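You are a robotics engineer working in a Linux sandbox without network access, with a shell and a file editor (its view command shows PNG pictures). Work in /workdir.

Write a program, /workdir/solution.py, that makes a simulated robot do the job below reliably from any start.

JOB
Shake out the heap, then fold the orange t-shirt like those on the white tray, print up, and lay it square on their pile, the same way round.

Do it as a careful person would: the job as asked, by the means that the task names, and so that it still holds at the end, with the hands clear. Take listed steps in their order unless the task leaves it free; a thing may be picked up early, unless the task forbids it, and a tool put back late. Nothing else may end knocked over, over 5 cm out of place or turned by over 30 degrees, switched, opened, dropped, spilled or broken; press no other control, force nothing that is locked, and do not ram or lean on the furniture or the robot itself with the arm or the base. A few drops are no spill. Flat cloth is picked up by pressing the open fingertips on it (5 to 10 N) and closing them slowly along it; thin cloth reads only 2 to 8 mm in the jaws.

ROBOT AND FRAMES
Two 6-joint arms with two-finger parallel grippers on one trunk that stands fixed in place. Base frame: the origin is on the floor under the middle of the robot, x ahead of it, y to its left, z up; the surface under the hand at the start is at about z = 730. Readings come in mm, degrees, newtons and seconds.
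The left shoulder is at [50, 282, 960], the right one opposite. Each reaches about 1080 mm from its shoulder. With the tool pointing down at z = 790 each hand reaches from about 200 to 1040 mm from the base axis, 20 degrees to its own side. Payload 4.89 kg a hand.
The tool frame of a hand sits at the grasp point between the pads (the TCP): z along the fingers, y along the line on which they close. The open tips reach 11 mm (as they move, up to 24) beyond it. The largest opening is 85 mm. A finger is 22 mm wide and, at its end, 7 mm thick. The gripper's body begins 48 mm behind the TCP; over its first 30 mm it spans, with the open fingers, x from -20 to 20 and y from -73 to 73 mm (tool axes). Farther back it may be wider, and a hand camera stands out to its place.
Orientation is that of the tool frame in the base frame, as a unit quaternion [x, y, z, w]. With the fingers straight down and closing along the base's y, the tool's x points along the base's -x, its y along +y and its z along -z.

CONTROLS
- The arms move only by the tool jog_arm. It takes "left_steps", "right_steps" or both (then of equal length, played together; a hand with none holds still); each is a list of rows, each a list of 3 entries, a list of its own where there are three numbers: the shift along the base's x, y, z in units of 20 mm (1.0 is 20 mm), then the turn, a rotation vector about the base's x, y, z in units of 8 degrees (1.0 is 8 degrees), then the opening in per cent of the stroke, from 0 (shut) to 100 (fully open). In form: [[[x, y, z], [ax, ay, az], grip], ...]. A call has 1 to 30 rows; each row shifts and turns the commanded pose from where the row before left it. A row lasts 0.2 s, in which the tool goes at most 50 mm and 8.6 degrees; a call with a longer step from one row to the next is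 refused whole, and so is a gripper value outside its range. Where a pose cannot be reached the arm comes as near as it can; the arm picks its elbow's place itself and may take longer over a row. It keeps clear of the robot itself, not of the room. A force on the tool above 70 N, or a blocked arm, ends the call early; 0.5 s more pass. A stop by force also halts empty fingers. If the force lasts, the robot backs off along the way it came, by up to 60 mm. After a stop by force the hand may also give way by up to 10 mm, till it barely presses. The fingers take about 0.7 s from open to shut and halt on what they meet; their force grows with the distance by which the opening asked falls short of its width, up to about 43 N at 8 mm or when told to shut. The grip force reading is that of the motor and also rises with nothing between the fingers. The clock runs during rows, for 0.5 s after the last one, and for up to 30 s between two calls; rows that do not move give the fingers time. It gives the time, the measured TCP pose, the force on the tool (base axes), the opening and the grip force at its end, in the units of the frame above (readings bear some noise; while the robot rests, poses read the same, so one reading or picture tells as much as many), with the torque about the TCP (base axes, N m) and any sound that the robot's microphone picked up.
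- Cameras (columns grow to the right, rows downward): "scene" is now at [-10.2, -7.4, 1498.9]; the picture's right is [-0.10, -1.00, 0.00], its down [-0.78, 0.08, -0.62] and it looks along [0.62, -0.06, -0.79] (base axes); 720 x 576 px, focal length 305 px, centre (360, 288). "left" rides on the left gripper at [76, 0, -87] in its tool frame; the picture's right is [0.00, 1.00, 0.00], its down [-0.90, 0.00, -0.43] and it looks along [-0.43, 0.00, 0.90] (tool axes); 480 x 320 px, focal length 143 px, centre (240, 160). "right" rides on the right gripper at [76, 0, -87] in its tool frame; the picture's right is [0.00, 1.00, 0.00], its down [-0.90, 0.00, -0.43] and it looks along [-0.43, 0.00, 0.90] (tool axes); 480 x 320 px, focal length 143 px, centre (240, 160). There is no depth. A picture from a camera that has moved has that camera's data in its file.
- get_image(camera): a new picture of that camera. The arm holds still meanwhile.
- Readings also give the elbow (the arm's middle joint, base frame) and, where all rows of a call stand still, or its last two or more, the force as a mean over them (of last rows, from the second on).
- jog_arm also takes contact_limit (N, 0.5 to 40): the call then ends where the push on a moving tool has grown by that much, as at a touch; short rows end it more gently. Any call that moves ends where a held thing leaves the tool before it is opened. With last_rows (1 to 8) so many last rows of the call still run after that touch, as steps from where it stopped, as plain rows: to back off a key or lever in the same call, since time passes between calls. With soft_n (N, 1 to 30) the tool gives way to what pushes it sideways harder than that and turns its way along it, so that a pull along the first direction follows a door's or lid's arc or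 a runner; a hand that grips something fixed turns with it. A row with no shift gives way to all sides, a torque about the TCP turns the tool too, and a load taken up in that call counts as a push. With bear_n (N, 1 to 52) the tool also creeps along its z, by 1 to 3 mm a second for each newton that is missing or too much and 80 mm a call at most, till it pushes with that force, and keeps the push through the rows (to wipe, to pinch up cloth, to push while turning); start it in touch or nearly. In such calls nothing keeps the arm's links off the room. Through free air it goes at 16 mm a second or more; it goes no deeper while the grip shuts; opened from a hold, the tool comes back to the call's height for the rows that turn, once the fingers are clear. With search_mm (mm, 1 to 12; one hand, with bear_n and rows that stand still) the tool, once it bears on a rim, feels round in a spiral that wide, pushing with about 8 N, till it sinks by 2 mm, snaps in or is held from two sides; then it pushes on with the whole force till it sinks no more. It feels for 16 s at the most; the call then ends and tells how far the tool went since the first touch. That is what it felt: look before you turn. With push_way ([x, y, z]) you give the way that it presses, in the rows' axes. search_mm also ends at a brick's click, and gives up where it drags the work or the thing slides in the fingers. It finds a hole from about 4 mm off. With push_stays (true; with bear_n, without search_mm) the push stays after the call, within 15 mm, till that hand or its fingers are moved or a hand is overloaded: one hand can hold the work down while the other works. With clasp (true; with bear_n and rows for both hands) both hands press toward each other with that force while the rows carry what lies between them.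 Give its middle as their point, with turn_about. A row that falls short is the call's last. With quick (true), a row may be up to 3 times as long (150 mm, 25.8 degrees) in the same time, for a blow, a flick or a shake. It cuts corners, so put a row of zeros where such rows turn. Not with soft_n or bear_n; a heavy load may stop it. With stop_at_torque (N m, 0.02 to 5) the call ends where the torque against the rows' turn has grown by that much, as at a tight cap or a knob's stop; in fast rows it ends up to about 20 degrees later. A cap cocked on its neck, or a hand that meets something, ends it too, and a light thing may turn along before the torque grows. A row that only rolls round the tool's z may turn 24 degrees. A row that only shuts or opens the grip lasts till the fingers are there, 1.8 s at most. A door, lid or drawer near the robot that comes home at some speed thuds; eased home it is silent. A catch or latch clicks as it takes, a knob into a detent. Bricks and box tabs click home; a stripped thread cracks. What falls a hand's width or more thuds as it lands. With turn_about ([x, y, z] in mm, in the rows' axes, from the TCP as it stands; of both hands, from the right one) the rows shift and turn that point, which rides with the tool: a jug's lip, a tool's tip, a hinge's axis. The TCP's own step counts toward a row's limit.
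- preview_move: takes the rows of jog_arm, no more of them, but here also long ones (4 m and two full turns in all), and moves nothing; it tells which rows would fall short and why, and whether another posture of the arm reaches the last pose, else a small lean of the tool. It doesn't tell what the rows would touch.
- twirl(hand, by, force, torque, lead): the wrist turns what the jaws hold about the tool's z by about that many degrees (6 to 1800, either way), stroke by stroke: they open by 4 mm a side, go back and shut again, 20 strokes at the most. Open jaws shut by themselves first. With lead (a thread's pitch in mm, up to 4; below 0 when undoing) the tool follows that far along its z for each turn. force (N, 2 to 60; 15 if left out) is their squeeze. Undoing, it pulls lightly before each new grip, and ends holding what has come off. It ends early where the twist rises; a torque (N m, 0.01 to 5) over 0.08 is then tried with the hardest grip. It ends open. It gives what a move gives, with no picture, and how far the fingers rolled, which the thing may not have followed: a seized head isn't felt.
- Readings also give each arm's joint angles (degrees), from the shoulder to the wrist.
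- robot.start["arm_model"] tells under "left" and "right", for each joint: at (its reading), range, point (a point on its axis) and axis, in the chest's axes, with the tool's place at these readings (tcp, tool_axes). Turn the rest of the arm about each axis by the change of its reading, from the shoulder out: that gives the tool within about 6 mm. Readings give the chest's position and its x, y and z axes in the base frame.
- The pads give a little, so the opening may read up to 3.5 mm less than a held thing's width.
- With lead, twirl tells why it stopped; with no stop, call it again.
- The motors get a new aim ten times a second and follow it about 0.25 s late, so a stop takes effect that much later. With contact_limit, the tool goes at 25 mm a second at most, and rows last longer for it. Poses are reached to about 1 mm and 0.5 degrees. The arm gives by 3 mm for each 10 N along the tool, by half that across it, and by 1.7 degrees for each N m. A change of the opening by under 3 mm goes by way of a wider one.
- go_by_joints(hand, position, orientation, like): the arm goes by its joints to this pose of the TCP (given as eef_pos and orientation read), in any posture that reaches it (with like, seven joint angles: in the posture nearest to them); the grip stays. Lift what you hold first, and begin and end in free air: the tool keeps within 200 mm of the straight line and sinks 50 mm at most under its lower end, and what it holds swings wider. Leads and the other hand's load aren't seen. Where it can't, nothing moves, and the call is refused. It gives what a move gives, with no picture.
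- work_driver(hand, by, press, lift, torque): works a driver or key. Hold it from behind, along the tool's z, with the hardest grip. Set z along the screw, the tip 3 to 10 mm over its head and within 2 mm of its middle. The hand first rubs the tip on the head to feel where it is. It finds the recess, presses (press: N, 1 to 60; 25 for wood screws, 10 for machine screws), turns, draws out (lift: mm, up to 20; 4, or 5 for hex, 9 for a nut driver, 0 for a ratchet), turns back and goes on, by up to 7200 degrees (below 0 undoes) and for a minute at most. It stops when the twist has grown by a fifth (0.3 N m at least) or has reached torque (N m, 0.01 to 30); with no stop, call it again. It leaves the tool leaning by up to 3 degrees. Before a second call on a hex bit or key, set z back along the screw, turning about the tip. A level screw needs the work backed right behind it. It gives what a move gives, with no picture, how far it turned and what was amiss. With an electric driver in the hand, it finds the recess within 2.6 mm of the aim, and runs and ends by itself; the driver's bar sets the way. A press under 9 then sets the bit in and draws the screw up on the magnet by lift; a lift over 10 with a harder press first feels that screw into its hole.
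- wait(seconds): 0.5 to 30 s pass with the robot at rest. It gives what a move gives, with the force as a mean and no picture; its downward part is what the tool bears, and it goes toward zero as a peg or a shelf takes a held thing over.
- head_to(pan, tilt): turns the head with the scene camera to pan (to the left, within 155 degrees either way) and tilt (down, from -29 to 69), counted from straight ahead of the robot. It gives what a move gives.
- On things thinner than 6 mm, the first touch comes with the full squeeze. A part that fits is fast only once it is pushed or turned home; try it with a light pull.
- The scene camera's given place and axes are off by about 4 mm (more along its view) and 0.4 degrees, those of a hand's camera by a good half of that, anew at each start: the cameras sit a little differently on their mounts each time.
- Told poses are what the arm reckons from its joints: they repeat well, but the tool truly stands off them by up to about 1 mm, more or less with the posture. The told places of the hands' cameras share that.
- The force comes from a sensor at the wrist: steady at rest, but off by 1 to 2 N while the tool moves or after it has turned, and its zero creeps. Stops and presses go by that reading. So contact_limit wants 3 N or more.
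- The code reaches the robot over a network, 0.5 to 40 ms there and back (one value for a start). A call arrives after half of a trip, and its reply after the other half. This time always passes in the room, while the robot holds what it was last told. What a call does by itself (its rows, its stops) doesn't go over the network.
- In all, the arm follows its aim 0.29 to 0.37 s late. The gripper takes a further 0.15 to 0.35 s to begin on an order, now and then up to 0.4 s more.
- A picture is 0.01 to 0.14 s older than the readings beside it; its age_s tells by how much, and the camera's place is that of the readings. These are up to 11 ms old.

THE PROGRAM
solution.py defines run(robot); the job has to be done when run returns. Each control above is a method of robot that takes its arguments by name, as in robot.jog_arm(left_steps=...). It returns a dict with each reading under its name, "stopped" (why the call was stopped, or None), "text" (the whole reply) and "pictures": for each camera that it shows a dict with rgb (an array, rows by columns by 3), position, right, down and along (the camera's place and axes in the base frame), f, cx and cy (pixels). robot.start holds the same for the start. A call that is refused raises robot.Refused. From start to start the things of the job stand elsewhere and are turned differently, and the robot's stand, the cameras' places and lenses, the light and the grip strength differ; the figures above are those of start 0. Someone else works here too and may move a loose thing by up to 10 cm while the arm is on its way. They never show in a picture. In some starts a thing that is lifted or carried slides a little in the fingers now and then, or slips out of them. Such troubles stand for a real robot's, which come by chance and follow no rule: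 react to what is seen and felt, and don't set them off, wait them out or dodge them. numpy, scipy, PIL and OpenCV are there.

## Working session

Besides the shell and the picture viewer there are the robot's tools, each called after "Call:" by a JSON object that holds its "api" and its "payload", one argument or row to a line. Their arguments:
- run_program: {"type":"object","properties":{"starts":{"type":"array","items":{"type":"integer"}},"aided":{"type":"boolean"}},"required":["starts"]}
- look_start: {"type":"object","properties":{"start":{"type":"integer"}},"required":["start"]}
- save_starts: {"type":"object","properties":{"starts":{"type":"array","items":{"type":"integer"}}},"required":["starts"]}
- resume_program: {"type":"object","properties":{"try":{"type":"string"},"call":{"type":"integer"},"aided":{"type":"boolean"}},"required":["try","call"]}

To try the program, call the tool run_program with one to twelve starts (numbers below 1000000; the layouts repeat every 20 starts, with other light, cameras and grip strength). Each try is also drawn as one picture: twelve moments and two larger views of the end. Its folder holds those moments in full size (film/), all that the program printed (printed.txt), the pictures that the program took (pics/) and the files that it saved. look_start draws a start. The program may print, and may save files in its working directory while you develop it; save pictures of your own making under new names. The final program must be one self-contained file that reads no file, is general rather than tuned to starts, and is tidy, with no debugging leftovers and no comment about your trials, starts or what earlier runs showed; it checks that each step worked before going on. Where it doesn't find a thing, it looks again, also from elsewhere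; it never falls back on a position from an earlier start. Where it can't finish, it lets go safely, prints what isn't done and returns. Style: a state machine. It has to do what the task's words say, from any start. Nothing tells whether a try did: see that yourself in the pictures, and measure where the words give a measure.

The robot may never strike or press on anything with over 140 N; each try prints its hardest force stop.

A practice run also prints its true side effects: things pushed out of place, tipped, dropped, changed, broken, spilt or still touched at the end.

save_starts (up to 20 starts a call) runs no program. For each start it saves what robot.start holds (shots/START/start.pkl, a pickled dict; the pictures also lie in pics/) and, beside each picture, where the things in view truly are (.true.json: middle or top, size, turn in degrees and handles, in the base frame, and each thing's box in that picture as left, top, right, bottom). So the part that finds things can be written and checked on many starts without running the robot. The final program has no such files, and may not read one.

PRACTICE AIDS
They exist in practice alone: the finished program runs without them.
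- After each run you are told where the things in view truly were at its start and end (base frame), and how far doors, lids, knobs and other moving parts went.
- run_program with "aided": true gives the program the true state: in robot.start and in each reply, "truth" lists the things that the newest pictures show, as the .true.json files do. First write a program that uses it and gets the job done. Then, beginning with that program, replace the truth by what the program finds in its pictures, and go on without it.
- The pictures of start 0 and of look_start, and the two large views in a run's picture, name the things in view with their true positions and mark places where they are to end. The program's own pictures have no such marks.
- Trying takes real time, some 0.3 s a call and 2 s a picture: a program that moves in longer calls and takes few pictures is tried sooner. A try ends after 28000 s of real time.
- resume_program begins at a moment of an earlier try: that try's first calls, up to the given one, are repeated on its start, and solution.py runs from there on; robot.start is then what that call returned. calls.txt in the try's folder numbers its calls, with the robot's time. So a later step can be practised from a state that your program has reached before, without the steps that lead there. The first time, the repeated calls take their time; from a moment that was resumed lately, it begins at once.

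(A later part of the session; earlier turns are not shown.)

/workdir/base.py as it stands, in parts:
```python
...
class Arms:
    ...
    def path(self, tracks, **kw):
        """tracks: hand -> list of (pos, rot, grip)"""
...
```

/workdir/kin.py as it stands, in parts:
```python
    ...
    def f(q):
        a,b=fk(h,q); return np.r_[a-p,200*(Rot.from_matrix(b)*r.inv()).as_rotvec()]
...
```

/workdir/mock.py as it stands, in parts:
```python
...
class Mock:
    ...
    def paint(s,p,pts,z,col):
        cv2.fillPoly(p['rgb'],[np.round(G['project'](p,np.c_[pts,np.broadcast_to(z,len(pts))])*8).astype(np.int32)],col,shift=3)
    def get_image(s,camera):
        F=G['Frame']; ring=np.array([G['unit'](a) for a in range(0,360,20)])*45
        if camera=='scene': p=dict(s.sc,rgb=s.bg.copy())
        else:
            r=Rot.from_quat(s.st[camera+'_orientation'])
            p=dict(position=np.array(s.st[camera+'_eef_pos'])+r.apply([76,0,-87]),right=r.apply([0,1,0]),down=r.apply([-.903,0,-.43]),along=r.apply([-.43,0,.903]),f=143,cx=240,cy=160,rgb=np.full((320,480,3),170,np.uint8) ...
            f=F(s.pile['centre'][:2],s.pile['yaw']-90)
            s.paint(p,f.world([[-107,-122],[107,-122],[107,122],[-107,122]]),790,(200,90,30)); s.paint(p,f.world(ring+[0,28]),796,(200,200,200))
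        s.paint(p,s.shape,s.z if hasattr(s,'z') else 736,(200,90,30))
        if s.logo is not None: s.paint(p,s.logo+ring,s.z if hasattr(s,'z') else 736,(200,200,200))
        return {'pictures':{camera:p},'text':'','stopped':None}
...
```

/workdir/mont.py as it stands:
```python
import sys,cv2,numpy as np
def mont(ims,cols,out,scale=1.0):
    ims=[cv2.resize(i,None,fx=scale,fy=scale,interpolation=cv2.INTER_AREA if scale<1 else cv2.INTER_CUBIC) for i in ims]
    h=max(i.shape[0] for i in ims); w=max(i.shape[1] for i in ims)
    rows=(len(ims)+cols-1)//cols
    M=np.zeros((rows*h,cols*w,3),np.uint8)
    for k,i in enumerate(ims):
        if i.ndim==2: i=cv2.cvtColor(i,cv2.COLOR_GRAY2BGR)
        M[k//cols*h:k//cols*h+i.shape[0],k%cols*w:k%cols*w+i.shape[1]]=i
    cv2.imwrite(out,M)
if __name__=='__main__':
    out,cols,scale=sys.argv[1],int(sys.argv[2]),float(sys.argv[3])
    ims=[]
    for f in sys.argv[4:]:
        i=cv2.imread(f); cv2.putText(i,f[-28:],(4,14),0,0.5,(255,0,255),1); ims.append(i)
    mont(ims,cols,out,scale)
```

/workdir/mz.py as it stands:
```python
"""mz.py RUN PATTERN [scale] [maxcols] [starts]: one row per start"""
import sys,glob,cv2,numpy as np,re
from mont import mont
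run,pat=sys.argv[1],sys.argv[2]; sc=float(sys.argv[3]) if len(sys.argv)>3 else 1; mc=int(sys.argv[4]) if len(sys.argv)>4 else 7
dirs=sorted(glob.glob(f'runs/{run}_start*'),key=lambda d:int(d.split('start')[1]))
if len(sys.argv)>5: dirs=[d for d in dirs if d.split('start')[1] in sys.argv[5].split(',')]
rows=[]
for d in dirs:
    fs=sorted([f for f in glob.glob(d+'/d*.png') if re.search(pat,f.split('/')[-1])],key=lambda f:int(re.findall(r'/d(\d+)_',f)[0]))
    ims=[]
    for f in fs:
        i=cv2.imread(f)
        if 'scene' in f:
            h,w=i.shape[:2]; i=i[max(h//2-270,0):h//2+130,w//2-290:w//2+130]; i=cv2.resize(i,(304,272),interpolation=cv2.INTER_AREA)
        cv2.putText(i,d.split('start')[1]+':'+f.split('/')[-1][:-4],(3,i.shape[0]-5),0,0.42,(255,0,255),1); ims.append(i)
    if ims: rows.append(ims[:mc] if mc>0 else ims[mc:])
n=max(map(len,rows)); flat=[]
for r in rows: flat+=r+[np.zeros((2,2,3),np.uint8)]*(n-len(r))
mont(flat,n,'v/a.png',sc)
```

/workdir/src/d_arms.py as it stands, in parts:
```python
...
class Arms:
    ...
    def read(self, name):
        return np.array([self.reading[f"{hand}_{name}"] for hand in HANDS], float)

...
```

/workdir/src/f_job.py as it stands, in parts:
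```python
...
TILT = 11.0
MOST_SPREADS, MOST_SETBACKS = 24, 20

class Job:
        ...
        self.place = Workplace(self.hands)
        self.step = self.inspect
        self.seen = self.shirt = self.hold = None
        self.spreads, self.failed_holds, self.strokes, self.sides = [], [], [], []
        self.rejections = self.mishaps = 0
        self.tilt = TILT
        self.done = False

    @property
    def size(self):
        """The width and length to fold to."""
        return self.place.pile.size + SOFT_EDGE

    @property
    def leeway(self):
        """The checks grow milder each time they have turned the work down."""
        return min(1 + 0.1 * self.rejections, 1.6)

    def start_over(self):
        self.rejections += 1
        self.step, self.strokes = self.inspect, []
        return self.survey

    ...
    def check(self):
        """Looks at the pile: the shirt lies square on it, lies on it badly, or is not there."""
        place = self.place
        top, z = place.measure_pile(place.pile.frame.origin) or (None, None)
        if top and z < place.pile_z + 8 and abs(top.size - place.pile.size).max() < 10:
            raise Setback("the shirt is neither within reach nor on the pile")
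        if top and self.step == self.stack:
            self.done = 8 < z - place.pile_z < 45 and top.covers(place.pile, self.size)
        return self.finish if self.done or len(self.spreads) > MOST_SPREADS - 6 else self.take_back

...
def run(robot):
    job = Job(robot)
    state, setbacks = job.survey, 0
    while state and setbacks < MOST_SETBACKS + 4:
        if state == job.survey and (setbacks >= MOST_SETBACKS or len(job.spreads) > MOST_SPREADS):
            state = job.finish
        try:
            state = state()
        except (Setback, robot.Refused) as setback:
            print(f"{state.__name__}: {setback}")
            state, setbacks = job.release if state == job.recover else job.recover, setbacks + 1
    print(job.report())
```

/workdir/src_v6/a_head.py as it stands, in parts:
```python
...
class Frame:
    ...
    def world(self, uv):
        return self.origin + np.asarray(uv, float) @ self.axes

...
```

```bash
cd /workdir; python3 - <<'EOF'
def sub(path, old, new):
    s=open(path).read(); assert s.count(old)==1,(path,old,s.count(old)); open(path,'w').write(s.replace(old,new))
sub('src/f_job.py','MOST_SPREADS, MOST_SETBACKS = 24, 20','MOST_SECONDS, MOST_SETBACKS = 1500, 20')
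sub('src/f_job.py','''        return self.finish if self.done or len(self.spreads) > MOST_SPREADS - 6 else self.take_back''',
'''        return self.finish if self.done or self.seconds_left < 500 else self.take_back''')
sub('src/f_job.py','''    def start_over(self):''','''    @property
    def seconds_left(self):
        return MOST_SECONDS - self.hands.reading["clock"] + self.robot.start["clock"]

    def start_over(self):''')
sub('src/f_job.py','len(job.spreads) > MOST_SPREADS','job.seconds_left < 0')
sub('mock.py','''f.world([[-107,-122],[107,-122],[107,122],[-107,122]]),790,(200,90,30)); s.paint(p,f.world(ring+[0,28]),796''','''f.world([[-103,-113],[103,-113],[103,113],[-103,113]]),788,(200,90,30)); s.paint(p,f.world(ring+[0,57]),796''')
EOF
./build.sh; timeout 300 python3 mock.py 41 43 2>&1 | cut -c1-150 | grep -E "END|CHECK|!!!|Error|done|Done" | head -20
```

```text
1256 solution.py
Done: the shirt is folded and lies square on the pile.
END 41 270.1000000000001
t=150.0 #96 !!! NEAR (44, 'upper', 'w2') [617.6, 462.1, 884.5] [420.6, 390.4, 884.5]
t=260.8 #156 CHECK 41 finish dz 20 logo [0.5, -30.4] over [5.9, 13.1] [7.4, 10.7] out 1 TRUE None
t=270.1 #160 PRINT Done: the shirt is folded and lies square on the pile.
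t=270.1 #160 END
Done: the shirt is folded and lies square on the pile.
END 43 727.9000000000001
t=149.5 #95 !!! NEAR (44, 'upper', 'w2') [617.5, 462.4, 884.5] [420.6, 390.6, 884.5]
t=259.1 #155 CHECK 43 take_back dz 19 logo [40.2, -31.9] over [-5.6, 15.2] [47.8, 12.8] out 2 TRUE None
t=292.6 #171 !!! NEAR (44, 'upper', 'w2') [622.1, 463.3, 884.5] [424.3, 394.1, 884.5]
t=402.2 #231 CHECK 43 take_back dz 19 logo [40.2, -31.9] over [-5.6, 15.2] [47.8, 12.8] out 2 TRUE None
t=435.7 #247 !!! NEAR (44, 'upper', 'w2') [617.5, 462.4, 884.5] [420.6, 390.6, 884.5]
t=545.3 #307 CHECK 43 take_back dz 19 logo [40.2, -31.9] over [-5.6, 15.2] [47.8, 12.8] out 2 TRUE None
t=609.6 #342 !!! NEAR (44, 'upper', 'w2') [617.5, 462.4, 884.5] [420.6, 390.6, 884.5]
t=719.4 #402 CHECK 43 finish dz 19 logo [0.3, -31.7] over [7.2, 14.9] [7.7, 12.5] out 1 TRUE None
t=727.9 #406 PRINT Done: the shirt is folded and lies square on the pile.
t=727.9 #406 END
```

Call:
{"api": "run_program", "payload": {
  "starts": [68,71,73,74,75,76,77,78,70,72,79,64],
  "aided": true
}}

```text
start 68: the program ran to its end; ended at 257 s after 140 calls; force stops 0; side effects: none; picture: runs/021_start68/film.png
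truly, at the start (base frame, mm): orange club t-shirt middle [556.0, 0.0, 765.0], its own corners (two of the hem, then the upper outer ends) [[637.0, -4.0, 732.0], [561.0, -23.0, 731.0], [539.0, 98.0, 731.0], [617.0, -73.0, 733.0]], the middle of its top edge [465.0, 53.0, 731.0], 17% lying open; folded orange t-shirt middle [386.0, -367.0, 786.0], turned -73.0 degrees; folded orange t-shirt middle [392.0, -369.0, 765.0], turned -72.0 degrees; folded orange t-shirt middle [396.0, -359.0, 744.0], turned -75.0 degrees; white shirt tray middle [391.0, -368.0, 735.0], turned -73.0 degrees; gray shirt tote middle [793.0, -467.0, 772.0], turned 76.0 degrees
truly, at the end (base frame, mm): orange club t-shirt middle [372.0, -375.0, 809.0], its own corners (two of the hem, then the upper outer ends) [[427.0, -316.0, 810.0], [462.0, -389.0, 807.0], [425.0, -389.0, 812.0], [384.0, -302.0, 812.0]], the middle of its top edge [500.0, -335.0, 798.0], 30% lying open; folded orange t-shirt middle [386.0, -367.0, 786.0], turned -73.0 degrees; folded orange t-shirt middle [392.0, -369.0, 765.0], turned -72.0 degrees; folded orange t-shirt middle [396.0, -359.0, 744.0], turned -75.0 degrees; white shirt tray middle [391.0, -368.0, 735.0], turned -73.0 degrees
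Done: the shirt is folded and lies square on the pile.

start 71: the program ran to its end; ended at 252 s after 142 calls; force stops 0; side effects: none; picture: runs/021_start71/film.png
truly, at the start (base frame, mm): orange club t-shirt middle [556.0, 0.0, 765.0], its own corners (two of the hem, then the upper outer ends) [[637.0, -5.0, 732.0], [561.0, -23.0, 731.0], [539.0, 98.0, 731.0], [617.0, -73.0, 733.0]], the middle of its top edge [465.0, 53.0, 731.0], 17% lying open; folded orange t-shirt middle [416.0, -327.0, 786.0], turned -110.0 degrees; folded orange t-shirt middle [416.0, -337.0, 765.0], turned -109.0 degrees; folded orange t-shirt middle [423.0, -331.0, 744.0], turned -112.0 degrees; white shirt tray middle [420.0, -332.0, 735.0], turned -111.0 degrees
truly, at the end (base frame, mm): orange club t-shirt middle [408.0, -330.0, 809.0], its own corners (two of the hem, then the upper outer ends) [[511.0, -307.0, 806.0], [460.0, -399.0, 811.0], [435.0, -377.0, 801.0], [451.0, -294.0, 803.0]], the middle of its top edge [530.0, -376.0, 793.0], 31% lying open; folded orange t-shirt middle [416.0, -327.0, 786.0], turned -110.0 degrees; folded orange t-shirt middle [416.0, -337.0, 765.0], turned -109.0 degrees; folded orange t-shirt middle [423.0, -331.0, 744.0], turned -112.0 degrees; white shirt tray middle [420.0, -332.0, 735.0], turned -111.0 degrees
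Done: the shirt is folded and lies square on the pile.

start 73: the program ran to its end; ended at 259 s after 141 calls; force stops 0; side effects: none; picture: runs/021_start73/film.png
truly, at the start (base frame, mm): orange club t-shirt middle [574.0, 20.0, 765.0], its own corners (two of the hem, then the upper outer ends) [[493.0, 25.0, 732.0], [569.0, 43.0, 731.0], [591.0, -78.0, 731.0], [513.0, 93.0, 733.0]], the middle of its top edge [665.0, -33.0, 731.0], 17% lying open; folded orange t-shirt middle [417.0, -303.0, 786.0], turned -62.0 degrees; folded orange t-shirt middle [423.0, -308.0, 765.0], turned -61.0 degrees; folded orange t-shirt middle [425.0, -300.0, 744.0], turned -63.0 degrees; white shirt tray middle [422.0, -303.0, 735.0], turned -62.0 degrees
truly, at the end (base frame, mm): orange club t-shirt middle [417.0, -312.0, 808.0], its own corners (two of the hem, then the upper outer ends) [[468.0, -202.0, 806.0], [511.0, -324.0, 809.0], [462.0, -310.0, 801.0], [424.0, -266.0, 806.0]], the middle of its top edge [525.0, -255.0, 800.0], 30% lying open; folded orange t-shirt middle [417.0, -303.0, 786.0], turned -62.0 degrees; folded orange t-shirt middle [423.0, -308.0, 765.0], turned -61.0 degrees; folded orange t-shirt middle [425.0, -300.0, 744.0], turned -63.0 degrees; white shirt tray middle [422.0, -303.0, 735.0], turned -62.0 degrees
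Done: the shirt is folded and lies square on the pile.

start 74: the program ran to its end; ended at 254 s after 139 calls; force stops 0; side effects: none; picture: runs/021_start74/film.png
truly, at the start (base frame, mm): orange club t-shirt middle [556.0, 0.0, 765.0], its own corners (two of the hem, then the upper outer ends) [[637.0, -4.0, 732.0], [561.0, -23.0, 731.0], [539.0, 98.0, 731.0], [617.0, -73.0, 733.0]], the middle of its top edge [465.0, 53.0, 731.0], 17% lying open; folded orange t-shirt middle [404.0, -377.0, 786.0], turned -83.0 degrees; gray shirt tote middle [800.0, -450.0, 772.0], turned 101.0 degrees; folded orange t-shirt middle [410.0, -377.0, 765.0], turned -82.0 degrees; folded orange t-shirt middle [415.0, -372.0, 744.0], turned -85.0 degrees; white shirt tray middle [408.0, -379.0, 735.0], turned -83.0 degrees
truly, at the end (base frame, mm): orange club t-shirt middle [396.0, -381.0, 810.0], its own corners (two of the hem, then the upper outer ends) [[475.0, -315.0, 814.0], [477.0, -432.0, 812.0], [444.0, -426.0, 804.0], [418.0, -312.0, 813.0]], the middle of its top edge [527.0, -366.0, 791.0], 30% lying open; folded orange t-shirt middle [403.0, -377.0, 786.0], turned -83.0 degrees; folded orange t-shirt middle [410.0, -377.0, 765.0], turned -82.0 degrees; folded orange t-shirt middle [415.0, -372.0, 744.0], turned -85.0 degrees; white shirt tray middle [408.0, -379.0, 735.0], turned -83.0 degrees
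Done: the shirt is folded and lies square on the pile.

start 75: the program ran to its end; ended at 295 s after 162 calls; force stops 0; side effects: none; picture: runs/021_start75/film.png
truly, at the start (base frame, mm): orange club t-shirt middle [674.0, 20.0, 765.0], its own corners (two of the hem, then the upper outer ends) [[593.0, 25.0, 732.0], [669.0, 43.0, 731.0], [691.0, -78.0, 731.0], [613.0, 93.0, 733.0]], the middle of its top edge [765.0, -33.0, 731.0], 17% lying open; folded orange t-shirt middle [524.0, -366.0, 786.0], turned -83.0 degrees; folded orange t-shirt middle [531.0, -367.0, 765.0], turned -81.0 degrees; folded orange t-shirt middle [536.0, -361.0, 744.0], turned -84.0 degrees; white shirt tray middle [529.0, -369.0, 735.0], turned -83.0 degrees
truly, at the end (base frame, mm): orange club t-shirt middle [517.0, -372.0, 809.0], its own corners (two of the hem, then the upper outer ends) [[588.0, -319.0, 805.0], [593.0, -408.0, 806.0], [564.0, -402.0, 808.0], [528.0, -320.0, 807.0]], the middle of its top edge [641.0, -346.0, 797.0], 29% lying open; folded orange t-shirt middle [524.0, -366.0, 786.0], turned -83.0 degrees; folded orange t-shirt middle [531.0, -367.0, 765.0], turned -81.0 degrees; folded orange t-shirt middle [536.0, -361.0, 744.0], turned -84.0 degrees; white shirt tray middle [529.0, -369.0, 735.0], turned -83.0 degrees
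Done: the shirt is folded and lies square on the pile.

start 76: the program ran to its end; ended at 297 s after 162 calls; force stops 0; side effects: none; picture: runs/021_start76/film.png
truly, at the start (base frame, mm): orange club t-shirt middle [574.0, 20.0, 765.0], its own corners (two of the hem, then the upper outer ends) [[493.0, 25.0, 732.0], [569.0, 43.0, 731.0], [591.0, -78.0, 731.0], [513.0, 93.0, 733.0]], the middle of its top edge [665.0, -33.0, 731.0], 17% lying open; folded orange t-shirt middle [404.0, -380.0, 786.0], turned -111.0 degrees; folded orange t-shirt middle [403.0, -389.0, 765.0], turned -110.0 degrees; folded orange t-shirt middle [411.0, -383.0, 744.0], turned -112.0 degrees; white shirt tray middle [407.0, -384.0, 735.0], turned -111.0 degrees; gray shirt tote middle [803.0, -422.0, 772.0], turned 95.0 degrees
truly, at the end (base frame, mm): orange club t-shirt middle [394.0, -377.0, 808.0], its own corners (two of the hem, then the upper outer ends) [[497.0, -341.0, 805.0], [463.0, -468.0, 808.0], [419.0, -410.0, 801.0], [423.0, -358.0, 808.0]], the middle of its top edge [511.0, -422.0, 798.0], 31% lying open; folded orange t-shirt middle [403.0, -380.0, 786.0], turned -111.0 degrees; folded orange t-shirt middle [403.0, -389.0, 765.0], turned -110.0 degrees; folded orange t-shirt middle [411.0, -383.0, 744.0], turned -112.0 degrees; white shirt tray middle [407.0, -384.0, 735.0], turned -111.0 degrees
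Done: the shirt is folded and lies square on the pile.

start 77: the program ran to its end; ended at 248 s after 138 calls; force stops 0; side effects: none; picture: runs/021_start77/film.png
truly, at the start (base frame, mm): orange club t-shirt middle [556.0, 0.0, 765.0], its own corners (two of the hem, then the upper outer ends) [[637.0, -4.0, 732.0], [561.0, -23.0, 731.0], [539.0, 98.0, 731.0], [617.0, -73.0, 733.0]], the middle of its top edge [465.0, 53.0, 731.0], 17% lying open; folded orange t-shirt middle [416.0, -385.0, 786.0], turned -75.0 degrees; gray shirt tote middle [797.0, -417.0, 772.0], turned 70.0 degrees; folded orange t-shirt middle [423.0, -386.0, 765.0], turned -74.0 degrees; folded orange t-shirt middle [427.0, -378.0, 744.0], turned -76.0 degrees; white shirt tray middle [421.0, -387.0, 735.0], turned -75.0 degrees
truly, at the end (base frame, mm): orange club t-shirt middle [411.0, -393.0, 808.0], its own corners (two of the hem, then the upper outer ends) [[481.0, -317.0, 815.0], [510.0, -425.0, 810.0], [443.0, -384.0, 804.0], [464.0, -397.0, 816.0]], the middle of its top edge [534.0, -363.0, 797.0], 30% lying open; folded orange t-shirt middle [416.0, -385.0, 786.0], turned -75.0 degrees; folded orange t-shirt middle [423.0, -386.0, 765.0], turned -74.0 degrees; folded orange t-shirt middle [427.0, -378.0, 744.0], turned -76.0 degrees; white shirt tray middle [421.0, -387.0, 735.0], turned -75.0 degrees
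Done: the shirt is folded and lies square on the pile.

start 78: the program ran to its end; ended at 302 s after 162 calls; force stops 0; side effects: none; picture: runs/021_start78/film.png
truly, at the start (base frame, mm): orange club t-shirt middle [556.0, 0.0, 765.0], its own corners (two of the hem, then the upper outer ends) [[637.0, -5.0, 732.0], [561.0, -23.0, 731.0], [539.0, 98.0, 731.0], [617.0, -73.0, 733.0]], the middle of its top edge [465.0, 53.0, 731.0], 17% lying open; folded orange t-shirt middle [413.0, -262.0, 786.0], turned -107.0 degrees; folded orange t-shirt middle [413.0, -274.0, 765.0], turned -106.0 degrees; folded orange t-shirt middle [420.0, -268.0, 744.0], turned -108.0 degrees; white shirt tray middle [417.0, -266.0, 735.0], turned -107.0 degrees; gray shirt tote middle [796.0, -465.0, 772.0], turned 103.0 degrees
truly, at the end (base frame, mm): orange club t-shirt middle [409.0, -261.0, 809.0], its own corners (two of the hem, then the upper outer ends) [[517.0, -227.0, 805.0], [480.0, -328.0, 805.0], [443.0, -315.0, 804.0], [444.0, -262.0, 809.0]], the middle of its top edge [533.0, -295.0, 789.0], 31% lying open; folded orange t-shirt middle [413.0, -262.0, 786.0], turned -107.0 degrees; folded orange t-shirt middle [413.0, -274.0, 765.0], turned -106.0 degrees; folded orange t-shirt middle [420.0, -268.0, 744.0], turned -108.0 degrees; white shirt tray middle [417.0, -266.0, 735.0], turned -107.0 degrees
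shake_out: a move was stopped: stopped in row 24 (left hand): the arm was blocked (arm near the other arm); the commanded pose is now the measured one
Done: the shirt is folded and lies square on the pile.

start 70: the program ran to its end; ended at 474 s after 256 calls; force stops 0; side effects: none; picture: runs/021_start70/film.png
truly, at the start (base frame, mm): orange club t-shirt middle [574.0, 20.0, 765.0], its own corners (two of the hem, then the upper outer ends) [[493.0, 25.0, 732.0], [569.0, 43.0, 731.0], [591.0, -78.0, 731.0], [513.0, 93.0, 733.0]], the middle of its top edge [665.0, -33.0, 731.0], 17% lying open; folded orange t-shirt middle [398.0, -358.0, 786.0], turned -107.0 degrees; folded orange t-shirt middle [399.0, -371.0, 765.0], turned -105.0 degrees; folded orange t-shirt middle [406.0, -364.0, 744.0], turned -108.0 degrees; white shirt tray middle [402.0, -362.0, 735.0], turned -107.0 degrees
truly, at the end (base frame, mm): orange club t-shirt middle [392.0, -355.0, 809.0], its own corners (two of the hem, then the upper outer ends) [[488.0, -341.0, 812.0], [457.0, -461.0, 806.0], [449.0, -372.0, 801.0], [423.0, -299.0, 813.0]], the middle of its top edge [512.0, -379.0, 797.0], 30% lying open; folded orange t-shirt middle [398.0, -358.0, 786.0], turned -107.0 degrees; folded orange t-shirt middle [399.0, -371.0, 765.0], turned -105.0 degrees; folded orange t-shirt middle [406.0, -364.0, 744.0], turned -108.0 degrees; white shirt tray middle [402.0, -362.0, 735.0], turned -107.0 degrees
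Done: the shirt is folded and lies square on the pile.

start 72: the program ran to its end; ended at 279 s after 151 calls; force stops 0; side effects: none; picture: runs/021_start72/film.png
truly, at the start (base frame, mm): orange club t-shirt middle [574.0, 20.0, 765.0], its own corners (two of the hem, then the upper outer ends) [[493.0, 25.0, 732.0], [569.0, 43.0, 731.0], [591.0, -78.0, 731.0], [513.0, 93.0, 733.0]], the middle of its top edge [665.0, -33.0, 731.0], 17% lying open; folded orange t-shirt middle [392.0, -327.0, 786.0], turned -108.0 degrees; folded orange t-shirt middle [392.0, -338.0, 765.0], turned -107.0 degrees; folded orange t-shirt middle [399.0, -332.0, 744.0], turned -110.0 degrees; white shirt tray middle [395.0, -331.0, 735.0], turned -109.0 degrees
truly, at the end (base frame, mm): orange club t-shirt middle [377.0, -326.0, 809.0], its own corners (two of the hem, then the upper outer ends) [[467.0, -293.0, 812.0], [434.0, -417.0, 807.0], [415.0, -369.0, 801.0], [414.0, -346.0, 810.0]], the middle of its top edge [505.0, -361.0, 799.0], 31% lying open; folded orange t-shirt middle [391.0, -327.0, 786.0], turned -109.0 degrees; folded orange t-shirt middle [392.0, -338.0, 765.0], turned -107.0 degrees; folded orange t-shirt middle [399.0, -332.0, 744.0], turned -110.0 degrees; white shirt tray middle [395.0, -331.0, 735.0], turned -109.0 degrees
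Done: the shirt is folded and lies square on the pile.

start 79: the program ran to its end; ended at 290 s after 158 calls; force stops 0; side effects: none; picture: runs/021_start79/film.png
truly, at the start (base frame, mm): orange club t-shirt middle [556.0, 0.0, 765.0], its own corners (two of the hem, then the upper outer ends) [[637.0, -5.0, 732.0], [561.0, -23.0, 731.0], [539.0, 98.0, 731.0], [617.0, -73.0, 733.0]], the middle of its top edge [465.0, 53.0, 731.0], 17% lying open; folded orange t-shirt middle [419.0, -250.0, 786.0], turned -75.0 degrees; folded orange t-shirt middle [425.0, -251.0, 765.0], turned -74.0 degrees; folded orange t-shirt middle [429.0, -243.0, 744.0], turned -76.0 degrees; white shirt tray middle [424.0, -252.0, 735.0], turned -75.0 degrees
truly, at the end (base frame, mm): orange club t-shirt middle [410.0, -254.0, 809.0], its own corners (two of the hem, then the upper outer ends) [[478.0, -194.0, 810.0], [501.0, -291.0, 806.0], [469.0, -307.0, 815.0], [444.0, -211.0, 809.0]], the middle of its top edge [538.0, -220.0, 796.0], 30% lying open; folded orange t-shirt middle [419.0, -250.0, 786.0], turned -75.0 degrees; folded orange t-shirt middle [425.0, -251.0, 765.0], turned -74.0 degrees; folded orange t-shirt middle [429.0, -243.0, 744.0], turned -76.0 degrees; white shirt tray middle [424.0, -252.0, 735.0], turned -75.0 degrees
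Done: the shirt is folded and lies square on the pile.

start 64: the program ran to its end; ended at 362 s after 201 calls; force stops 0; side effects: none; picture: runs/021_start64/film.png
truly, at the start (base frame, mm): orange club t-shirt middle [574.0, 20.0, 765.0], its own corners (two of the hem, then the upper outer ends) [[493.0, 25.0, 732.0], [569.0, 43.0, 731.0], [591.0, -78.0, 731.0], [513.0, 93.0, 733.0]], the middle of its top edge [665.0, -33.0, 731.0], 17% lying open; folded orange t-shirt middle [421.0, -310.0, 786.0], turned -71.0 degrees; folded orange t-shirt middle [427.0, -314.0, 765.0], turned -70.0 degrees; folded orange t-shirt middle [431.0, -304.0, 744.0], turned -73.0 degrees; white shirt tray middle [426.0, -311.0, 735.0], turned -71.0 degrees
truly, at the end (base frame, mm): orange club t-shirt middle [415.0, -315.0, 808.0], its own corners (two of the hem, then the upper outer ends) [[477.0, -225.0, 808.0], [507.0, -337.0, 815.0], [484.0, -316.0, 807.0], [463.0, -294.0, 811.0]], the middle of its top edge [536.0, -276.0, 796.0], 32% lying open; folded orange t-shirt middle [421.0, -310.0, 786.0], turned -71.0 degrees; folded orange t-shirt middle [427.0, -314.0, 765.0], turned -70.0 degrees; folded orange t-shirt middle [431.0, -304.0, 744.0], turned -73.0 degrees; white shirt tray middle [426.0, -311.0, 735.0], turned -71.0 degrees
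Done: the shirt is folded and lies square on the pile.
```

```bash
cd /workdir; for s in 68 71 73 74 75 76 77 78 70 72 79 64; do grep -E "FOLDED|CHECK|PRINT" runs/021_start$s/log.txt | cut -c10-230 | sed 's/in fit.*//'; echo; done; python3 mz.py 021 'final' 1 1; python3 - <<'EOF'
import glob,cv2,sys
sys.path.insert(0,'/workdir')
from mont import mont
ims=[cv2.imread(sorted(glob.glob(f'/workdir/runs/021_start{s}/d*_final.png'))[-1]) for s in (68,71,73,74,75,76,77,78,70,72,79,64)]
mont(ims,4,'/workdir/v/a.png',1)
EOF
```

```text
t=195.2 #114 FOLDED 68 size [202.4, 475.6] out 6 fill 0.97 [577.5, 200.0] 286.2 aim [209.5, 244.0] 
t=220.9 #124 FOLDED 68 size [201.1, 247.3] out 5 fill 0.95 logo [0.1, 30.1] from collar -15 [622.7, 42.6] 467.7 aim [209.5, 244.0] 
t=247.9 #136 CHECK 68 finish dz 36 logo [0.3, -21.2] over [0.0, 3.8] [7.4, 20.8] out 5 TRUE ([[-98.8, 127.1], [101.7, 123.1], [106.8, -111.1], [-100.9, -107.3]], [-1.9, -117.5], 832.0)
t=257.3 #140 PRINT Done: the shirt is folded and lies square on the pile.

t=193.8 #116 FOLDED 71 size [202.6, 471.2] out 5 fill 0.97 [580.5, 202.9] 291.7 aim [209.8, 243.7] 
t=217.4 #126 FOLDED 71 size [204.3, 245.9] out 7 fill 0.95 logo [-5.4, 28.2] from collar -18 [638.5, 55.1] 472.7 aim [209.8, 243.7] 
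t=243.7 #138 CHECK 71 finish dz 32 logo [-1.0, -27.3] over [4.0, 6.8] [15.1, 15.1] out 11 TRUE ([[100.6, 127.6], [122.0, -93.3], [-95.9, -112.6], [-100.1, 123.2]], [4.6, -117.4], 831.0)
t=252.4 #142 PRINT Done: the shirt is folded and lies square on the pile.

t=199.2 #115 FOLDED 73 size [209.4, 469.8] out 8 fill 0.95 [592.2, 210.9] 293.5 aim [209.9, 244.7] 
t=223.1 #125 FOLDED 73 size [216.3, 236.8] out 10 fill 0.94 logo [8.2, 21.5] from collar -29 [658.1, 69.9] 472.5 aim [209.9, 244.7] 
t=250.7 #137 CHECK 73 finish dz 29 logo [10.2, -31.7] over [12.4, 8.7] [14.4, 10.4] out 5 TRUE ([[-104.8, 110.5], [117.6, 111.5], [111.0, -116.1], [-113.2, -98.7]], [7.3, -117.6], 829.0)
t=259.4 #141 PRINT Done: the shirt is folded and lies square on the pile.

t=194.7 #113 FOLDED 74 size [208.0, 468.8] out 6 fill 0.97 [587.6, 206.3] 293.9 aim [210.0, 244.2] 
t=218.6 #123 FOLDED 74 size [207.9, 240.3] out 8 fill 0.94 logo [-6.2, 25.7] from collar -23 [652.3, 57.7] 472.9 aim [210.0, 244.2] 
t=245.0 #135 CHECK 74 finish dz 33 logo [-2.6, -26.0] over [0.8, 5.2] [9.8, 14.2] out 7 TRUE ([[-103.1, 117.7], [104.2, 119.0], [109.7, -105.0], [-95.1, -103.0]], [0.9, -121.4], 836.0)
t=254.3 #139 PRINT Done: the shirt is folded and lies square on the pile.

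t=232.7 #136 FOLDED 75 size [208.4, 474.7] out 8 fill 0.97 [598.9, 203.0] 293.8 aim [209.4, 244.3] 
t=257.9 #146 FOLDED 75 size [205.4, 234.9] out 4 fill 0.94 logo [-0.8, 23.8] from collar -28 [661.1, 61.4] 474.3 aim [209.4, 244.3] 
t=285.3 #158 CHECK 75 finish dz 31 logo [0.6, -30.8] over [2.9, 8.5] [8.9, 13.4] out 5 TRUE ([[-106.9, 120.5], [99.1, 119.0], [105.7, -109.1], [-96.7, -112.2]], [-9.3, -116.6], 831.0)
t=294.5 #162 PRINT Done: the shirt is folded and lies square on the pile.

t=235.8 #136 FOLDED 76 size [209.4, 469.6] out 8 fill 0.96 [576.4, 205.5] 290.9 aim [209.1, 243.9] 
t=260.1 #146 FOLDED 76 size [208.3, 233.3] out 7 fill 0.95 logo [0.2, 22.8] from collar -29 [630.1, 59.5] 472.9 aim [209.1, 243.9] 
t=287.8 #158 CHECK 76 finish dz 30 logo [-0.5, -29.1] over [12.8, 7.3] [9.6, 15.7] out 8 TRUE ([[107.2, 112.0], [110.7, -107.4], [-97.3, -108.8], [-112.2, 117.1]], [-1.4, -115.2], 833.0)
t=297.3 #162 PRINT Done: the shirt is folded and lies square on the pile.

t=187.8 #112 FOLDED 77 size [207.2, 474.0] out 6 fill 0.97 [592.4, 209.6] 292.0 aim [208.3, 244.3] 
t=211.9 #122 FOLDED 77 size [207.7, 241.0] out 8 fill 0.95 logo [-0.3, 29.1] from collar -20 [648.1, 66.6] 473.0 aim [208.3, 244.3] 
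t=238.5 #134 CHECK 77 finish dz 26 logo [1.8, -22.9] over [8.3, 7.9] [23.9, 14.8] out 11 TRUE ([[-100.9, 122.2], [100.0, 120.2], [121.9, -91.7], [-103.9, -112.3]], [6.4, -116.8], 830.0)
t=247.8 #138 PRINT Done: the shirt is folded and lies square on the pile.

t=57.7 #32 PRINT shake_out: a move was stopped: stopped in row 24 (left hand): the arm was blocked (arm near the other arm); the commanded pose is now the measured one
t=244.4 #136 FOLDED 78 size [205.1, 475.7] out 6 fill 0.96 [579.7, 203.9] 289.8 aim [209.6, 244.8] 
t=267.7 #146 FOLDED 78 size [203.6, 245.8] out 9 fill 0.95 logo [-1.5, 32.4] from collar -15 [633.7, 54.9] 469.8 aim [209.6, 244.8] 
t=292.9 #158 CHECK 78 finish dz 33 logo [-1.8, -23.4] over [11.0, 12.4] [6.5, 12.5] out 8 TRUE ([[100.0, 120.3], [110.8, -109.1], [-112.8, -111.1], [-102.4, 119.3]], [-4.2, -121.1], 829.0)
t=301.9 #162 PRINT Done: the shirt is folded and lies square on the pile.

t=414.6 #229 FOLDED 70 size [209.7, 476.6] out 8 fill 0.96 [569.7, 206.2] 291.2 aim [208.9, 244.1] 
t=438.3 #239 FOLDED 70 size [210.4, 244.6] out 8 fill 0.93 logo [-7.0, 24.2] from collar -22 [625.1, 59.9] 471.7 aim [208.9, 244.1] 
t=464.9 #252 CHECK 70 finish dz 30 logo [-10.1, -29.3] over [10.2, 8.7] [8.0, 11.6] out 7 TRUE ([[105.3, 111.9], [100.0, -108.5], [-114.7, -104.9], [-103.9, 120.1]], [-16.3, -114.0], 830.0)
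t=473.6 #256 PRINT Done: the shirt is folded and lies square on the pile.

t=218.3 #125 FOLDED 72 size [205.7, 471.3] out 9 fill 0.95 [578.9, 184.8] 291.9 aim [209.8, 245.4] 
t=243.7 #135 FOLDED 72 size [208.1, 245.7] out 11 fill 0.92 logo [-6.1, 18.5] from collar -29 [642.3, 31.9] 472.9 aim [209.8, 245.4] 
t=269.9 #147 CHECK 72 finish dz 29 logo [-6.1, -27.2] over [13.8, 3.3] [5.8, 20.3] out 4 TRUE ([[108.1, 120.0], [98.5, -105.5], [-116.8, -100.3], [-110.8, 117.9]], [-6.1, -119.2], 830.0)
t=278.9 #151 PRINT Done: the shirt is folded and lies square on the pile.

t=232.1 #132 FOLDED 79 size [206.5, 478.7] out 7 fill 0.97 [576.2, 211.8] 290.2 aim [208.5, 245.5] 
t=256.3 #142 FOLDED 79 size [205.2, 248.2] out 6 fill 0.94 logo [-8.5, 31.6] from collar -16 [630.8, 59.9] 469.7 aim [208.5, 245.5] 
t=282.1 #154 CHECK 79 finish dz 31 logo [-8.0, -23.0] over [13.9, 9.6] [4.8, 18.2] out 10 TRUE ([[-104.5, 124.8], [96.2, 125.0], [102.1, -103.2], [-117.8, -108.8]], [1.7, -119.4], 833.0)
t=290.5 #158 PRINT Done: the shirt is folded and lies square on the pile.

t=303.9 #175 FOLDED 64 size [209.1, 475.5] out 11 fill 0.95 [590.0, 209.2] 294.4 aim [209.1, 245.0] 
t=327.7 #185 FOLDED 64 size [210.5, 242.3] out 9 fill 0.93 logo [-1.0, 26.5] from collar -22 [657.0, 63.6] 476.4 aim [209.1, 245.0] 
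t=353.8 #197 CHECK 64 finish dz 29 logo [1.9, -23.2] over [19.9, 5.8] [26.0, 16.2] out 15 TRUE ([[-98.8, 123.2], [100.1, 125.7], [122.4, -90.7], [-122.6, -97.4]], [4.0, -115.4], 830.0)
t=362.3 #201 PRINT Done: the shirt is folded and lies square on the pile.
```

View /workdir/v/a.png

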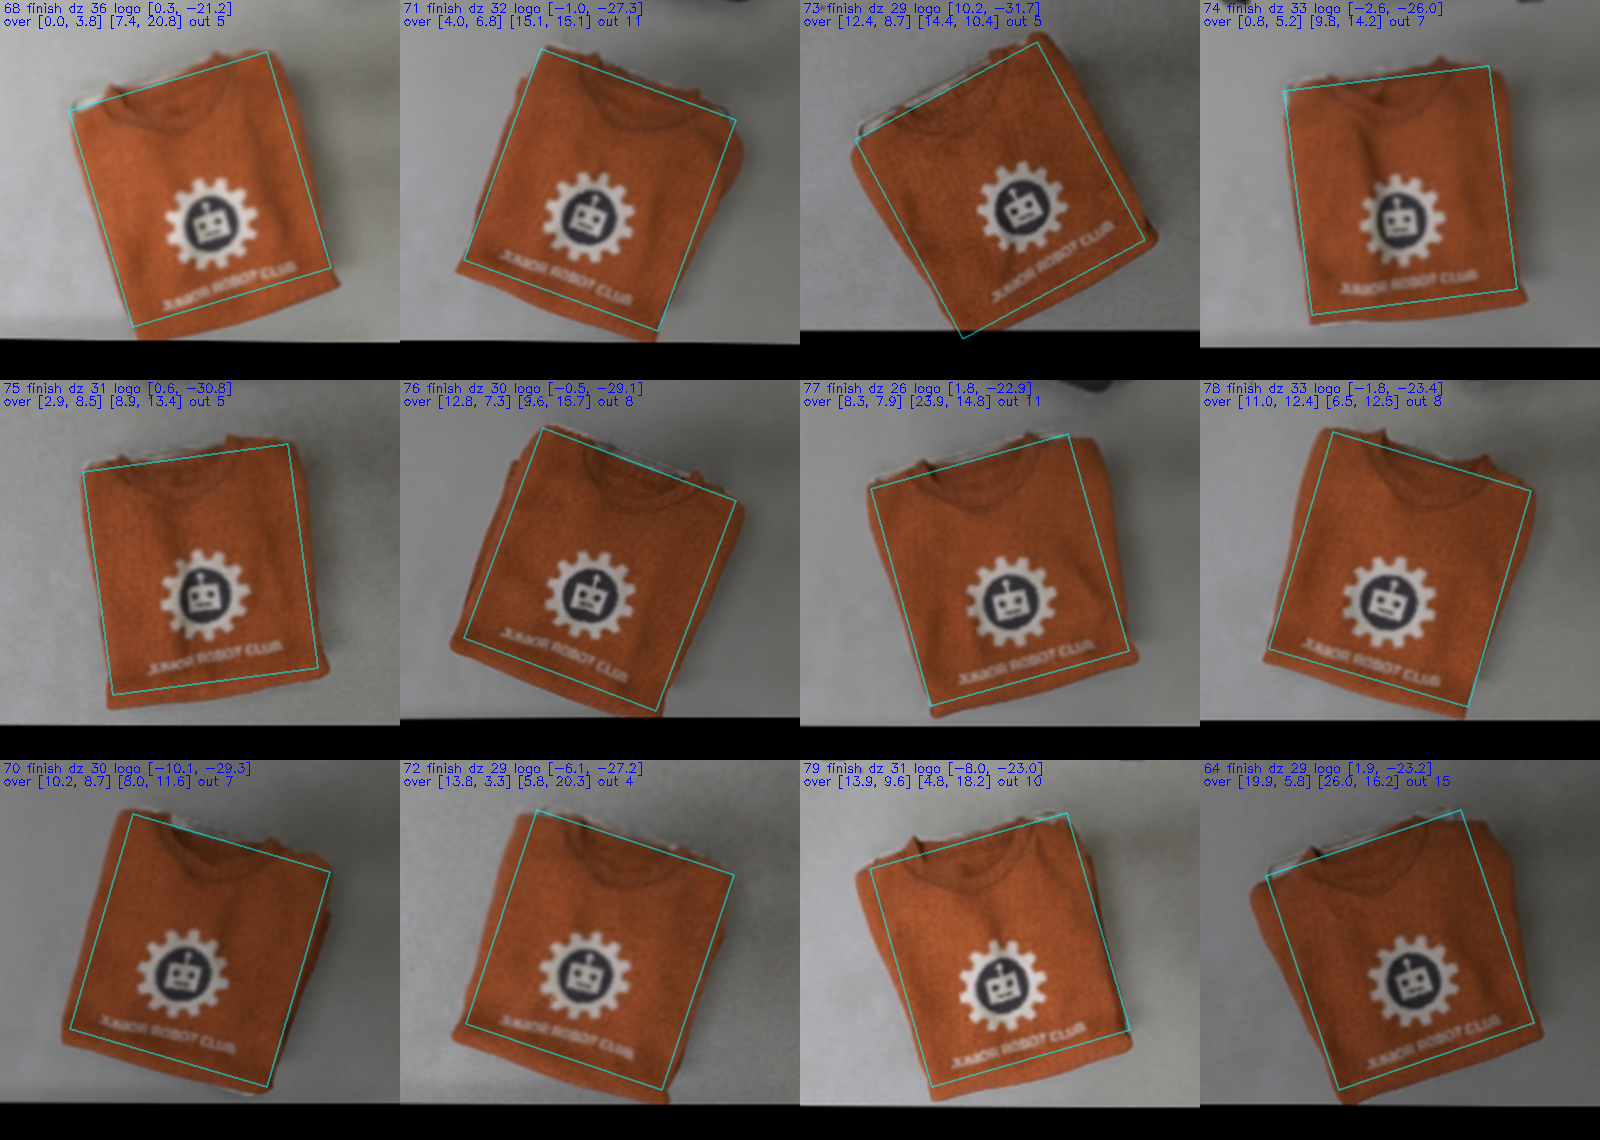

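```bash
cd /workdir; python3 - <<'EOF'
import glob,cv2,sys,re
sys.path.insert(0,'/workdir')
from mont import mont
ims=[]
for s in (64,77,71,68,75):
    key=lambda f:int(re.findall(r'/d(\d+)_',f)[0])
    fs=sorted(glob.glob(f'runs/021_start{s}/d*_inspect.png'),key=key)[-1:]+sorted(glob.glob(f'runs/021_start{s}/d*_folded.png'),key=key)[-2:]+sorted(glob.glob(f'runs/021_start{s}/d*_final.png'),key=key)[-1:]
    for f in fs:
        i=cv2.imread(f); k=300/i.shape[0]; ims.append(cv2.resize(i,None,fx=k,fy=k,interpolation=cv2.INTER_AREA))
mont(ims,4,'v/a.png',1)
EOF
for s in 64 77 71 68 75 78 73 79; do echo $s; awk '/STATE fold_half/,/STATE check/' runs/021_start$s/log.txt | grep -E "jog (7|2[0-9]|17|18|19) " | cut -c10-150 | tail -5; done
```

```text
64
t=318.8 #180   jog 20 {}  ([765.9, 10.6, 778.9], 3.6, [2.1, 2.8, 2.8]) ([620.9, -61.4, 775.7], 4.4, [0.3, 1.3, -1.3]) 
t=333.3 #186   jog 24 {}  ([683.2, 196.3, 780.1], 44.0, [2.3, 3.3, 2.8]) ([535.8, 123.2, 781.2], 44.4, [0.7, -0.4, -0.3]) 
t=336.5 #188   jog 7 {}  ([693.0, 177.0, 767.0], 7.6, [1.1, 3.4, 3.5]) ([545.9, 104.0, 768.1], 6.4, [0.4, 0.1, -0.7]) 
t=342.2 #189   jog 25 {}  ([549.3, -180.2, 1094.8], 7.2, [2.2, 1.7, 0.8]) ([602.5, -335.8, 1094.9], 6.0, [1.6, 0.9, -2.8]) 
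t=346.4 #192   jog 17 {}  ([317.8, -260.2, 839.3], 7.2, [1.8, -0.4, 1.9]) ([370.4, -414.9, 839.4], 6.0, [2.6, 0.7, -2.5]) 
77
t=202.6 #117   jog 20 {}  ([759.9, 4.0, 779.1], 3.5, [-0.3, -4.0, -2.3]) ([613.6, -61.4, 775.8], 4.7, [-1.1, 3.2, 0.9]) 
t=217.4 #123   jog 24 {}  ([681.8, 196.1, 780.8], 44.5, [0.4, -4.0, -1.6]) ([532.0, 133.3, 780.6], 44.5, [-1.8, 1.0, 0.3]) 
t=220.6 #125   jog 7 {}  ([690.3, 176.1, 767.8], 7.4, [-0.6, -3.0, -1.8]) ([540.5, 113.1, 767.8], 7.0, [-0.8, 1.5, 0.9]) 
t=226.4 #126   jog 25 {}  ([550.8, -268.5, 1094.5], 7.0, [0.3, -2.1, -1.6]) ([593.9, -424.3, 1094.7], 6.6, [-4.7, 2.5, -1.6]) 
t=230.6 #129   jog 17 {}  ([315.4, -333.9, 840.3], 6.6, [0.5, -2.7, -1.4]) ([358.8, -489.0, 840.6], 6.6, [-4.5, 1.8, -0.3]) 
71
t=208.0 #121   jog 20 {}  ([744.5, -5.0, 779.4], 3.3, [-3.8, -5.6, 1.6]) ([601.4, -66.2, 775.6], 4.3, [-0.6, -1.8, 1.4]) 
t=222.9 #127   jog 24 {}  ([669.7, 186.2, 780.4], 44.6, [-2.8, -6.0, 1.6]) ([524.1, 125.2, 780.9], 44.6, [-1.2, -0.6, 0.6]) 
t=226.5 #129   jog 7 {}  ([677.9, 165.4, 767.0], 7.6, [-3.1, -5.7, 1.1]) ([532.8, 105.0, 768.3], 7.3, [-1.1, -0.9, 2.1]) 
t=232.2 #130   jog 25 {}  ([597.3, -308.9, 1092.4], 7.3, [-2.5, -5.0, 0.5]) ([545.4, -461.1, 1093.3], 6.9, [-3.2, -1.4, 0.1]) 
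t=236.3 #133   jog 17 {}  ([366.4, -226.9, 835.0], 7.3, [-2.3, -4.8, 1.5]) ([311.9, -375.7, 834.5], 6.9, [-1.5, -2.4, 1.9]) 
68
t=210.2 #119   jog 20 {}  ([721.0, -21.6, 778.8], 3.5, [-0.4, -0.8, -2.3]) ([571.7, -69.3, 776.2], 5.1, [-1.3, -1.0, 2.6]) 
t=226.5 #125   jog 24 {}  ([662.6, 170.2, 780.6], 44.5, [0.2, -0.8, -1.8]) ([515.9, 122.9, 780.3], 44.1, [-0.3, -0.3, 0.1]) 
t=229.6 #127   jog 7 {}  ([669.4, 149.2, 767.7], 7.0, [0.3, -0.9, -1.1]) ([522.8, 102.3, 767.1], 6.6, [0.0, -0.1, 0.6]) 
t=235.2 #128   jog 25 {}  ([520.3, -250.5, 1100.9], 6.6, [0.5, -0.2, -1.4]) ([564.5, -398.1, 1101.0], 6.6, [-1.5, -0.7, 1.2]) 
t=239.4 #131   jog 17 {}  ([280.9, -321.0, 840.3], 6.6, [0.3, -1.9, -0.3]) ([325.0, -469.9, 840.3], 6.6, [-2.1, -1.1, 2.8]) 
75
t=244.1 #140   jog 7 {}  ([598.4, 407.8, 765.2], 3.0, [3.2, -0.6, 1.2]) ([447.8, 341.3, 765.4], 4.2, [-0.2, 2.3, -0.4]) 
t=249.1 #141   jog 20 {}  ([772.1, 4.4, 779.4], 3.0, [3.3, -0.4, 1.4]) ([626.9, -65.9, 774.7], 4.2, [-0.5, 1.7, 0.5]) 
t=263.5 #147   jog 24 {}  ([692.0, 189.4, 780.7], 44.1, [4.5, -0.1, 1.2]) ([545.6, 123.2, 781.5], 44.1, [-0.6, 2.1, 0.1]) 
t=267.4 #149   jog 7 {}  ([700.6, 169.0, 767.3], 7.2, [3.3, -0.2, 2.0]) ([554.5, 103.0, 768.7], 6.8, [0.1, 2.3, 0.1]) 
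t=273.1 #150   jog 25 {}  ([667.2, -268.3, 1087.0], 6.8, [2.8, -0.4, 0.8]) ([692.0, -428.3, 1088.7], 6.5, [-1.7, 3.9, -0.3]) 
78
t=258.7 #141   jog 20 {}  ([738.7, -8.8, 778.3], 3.6, [-1.2, -1.7, -0.8]) ([591.0, -66.3, 775.0], 3.6, [-0.5, 1.1, -1.2]) 
t=273.3 #147   jog 24 {}  ([670.5, 184.4, 781.0], 44.8, [-0.4, -2.8, -1.9]) ([522.0, 130.4, 781.5], 44.0, [-0.3, 1.0, -0.6]) 
t=276.4 #149   jog 7 {}  ([678.0, 163.7, 767.3], 6.4, [0.1, -2.0, -1.4]) ([530.1, 109.5, 767.9], 7.3, [-0.1, 1.5, -0.6]) 
t=281.6 #150   jog 23 {}  ([592.1, -235.0, 1097.7], 5.9, [0.1, -2.6, -1.9]) ([548.6, -385.6, 1097.3], 6.7, [-0.7, 1.7, -2.5]) 
t=285.8 #153   jog 17 {}  ([352.6, -165.0, 839.1], 5.3, [0.1, -2.1, -2.2]) ([309.5, -315.2, 838.5], 6.4, [-0.7, 0.6, -2.2]) 
73
t=208.9 #119   jog 7 {}  ([595.7, 414.0, 765.6], 3.1, [2.8, 6.5, -2.0]) ([442.1, 347.1, 763.6], 4.1, [0.2, -0.4, -0.8]) 
t=213.6 #120   jog 20 {}  ([765.7, 7.4, 779.0], 3.1, [0.7, 6.4, -2.5]) ([620.0, -61.6, 775.9], 3.7, [0.0, -0.1, -0.7]) 
t=228.7 #126   jog 24 {}  ([697.3, 198.9, 780.3], 44.9, [3.0, 6.9, -1.5]) ([539.8, 134.1, 781.3], 44.5, [0.7, 0.2, -0.3]) 
t=232.9 #128   jog 7 {}  ([705.7, 179.2, 767.2], 6.8, [3.4, 6.9, -2.2]) ([548.3, 113.4, 768.4], 7.5, [1.3, 0.0, -0.3]) 
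t=238.8 #129   jog 26 {}  ([515.3, -156.1, 1087.1], 6.5, [2.1, 3.7, -1.2]) ([596.0, -304.6, 1086.5], 7.1, [-0.3, 2.9, -0.1]) 
79
t=247.4 #137   jog 20 {}  ([738.1, -0.2, 778.3], 4.5, [3.7, 2.9, 2.8]) ([589.4, -58.4, 776.1], 3.5, [-2.4, 1.5, -0.6]) 
t=261.9 #143   jog 24 {}  ([669.2, 190.5, 781.0], 44.5, [4.4, 3.2, 3.4]) ([519.1, 136.7, 780.1], 44.5, [-0.2, -0.5, 0.1]) 
t=265.1 #145   jog 7 {}  ([675.7, 170.4, 768.2], 6.8, [4.2, 3.2, 3.1]) ([526.5, 116.3, 767.4], 6.8, [-0.5, 0.3, 1.7]) 
t=270.8 #146   jog 25 {}  ([557.2, -130.6, 1099.4], 6.5, [2.9, 2.5, 1.2]) ([599.9, -282.3, 1099.1], 6.0, [-1.5, -0.3, 0.6]) 
t=275.0 #149   jog 17 {}  ([315.7, -199.2, 838.2], 6.5, [4.2, 1.8, 1.6]) ([358.8, -352.2, 838.1], 5.2, [-1.7, -0.2, 0.0]) 
```

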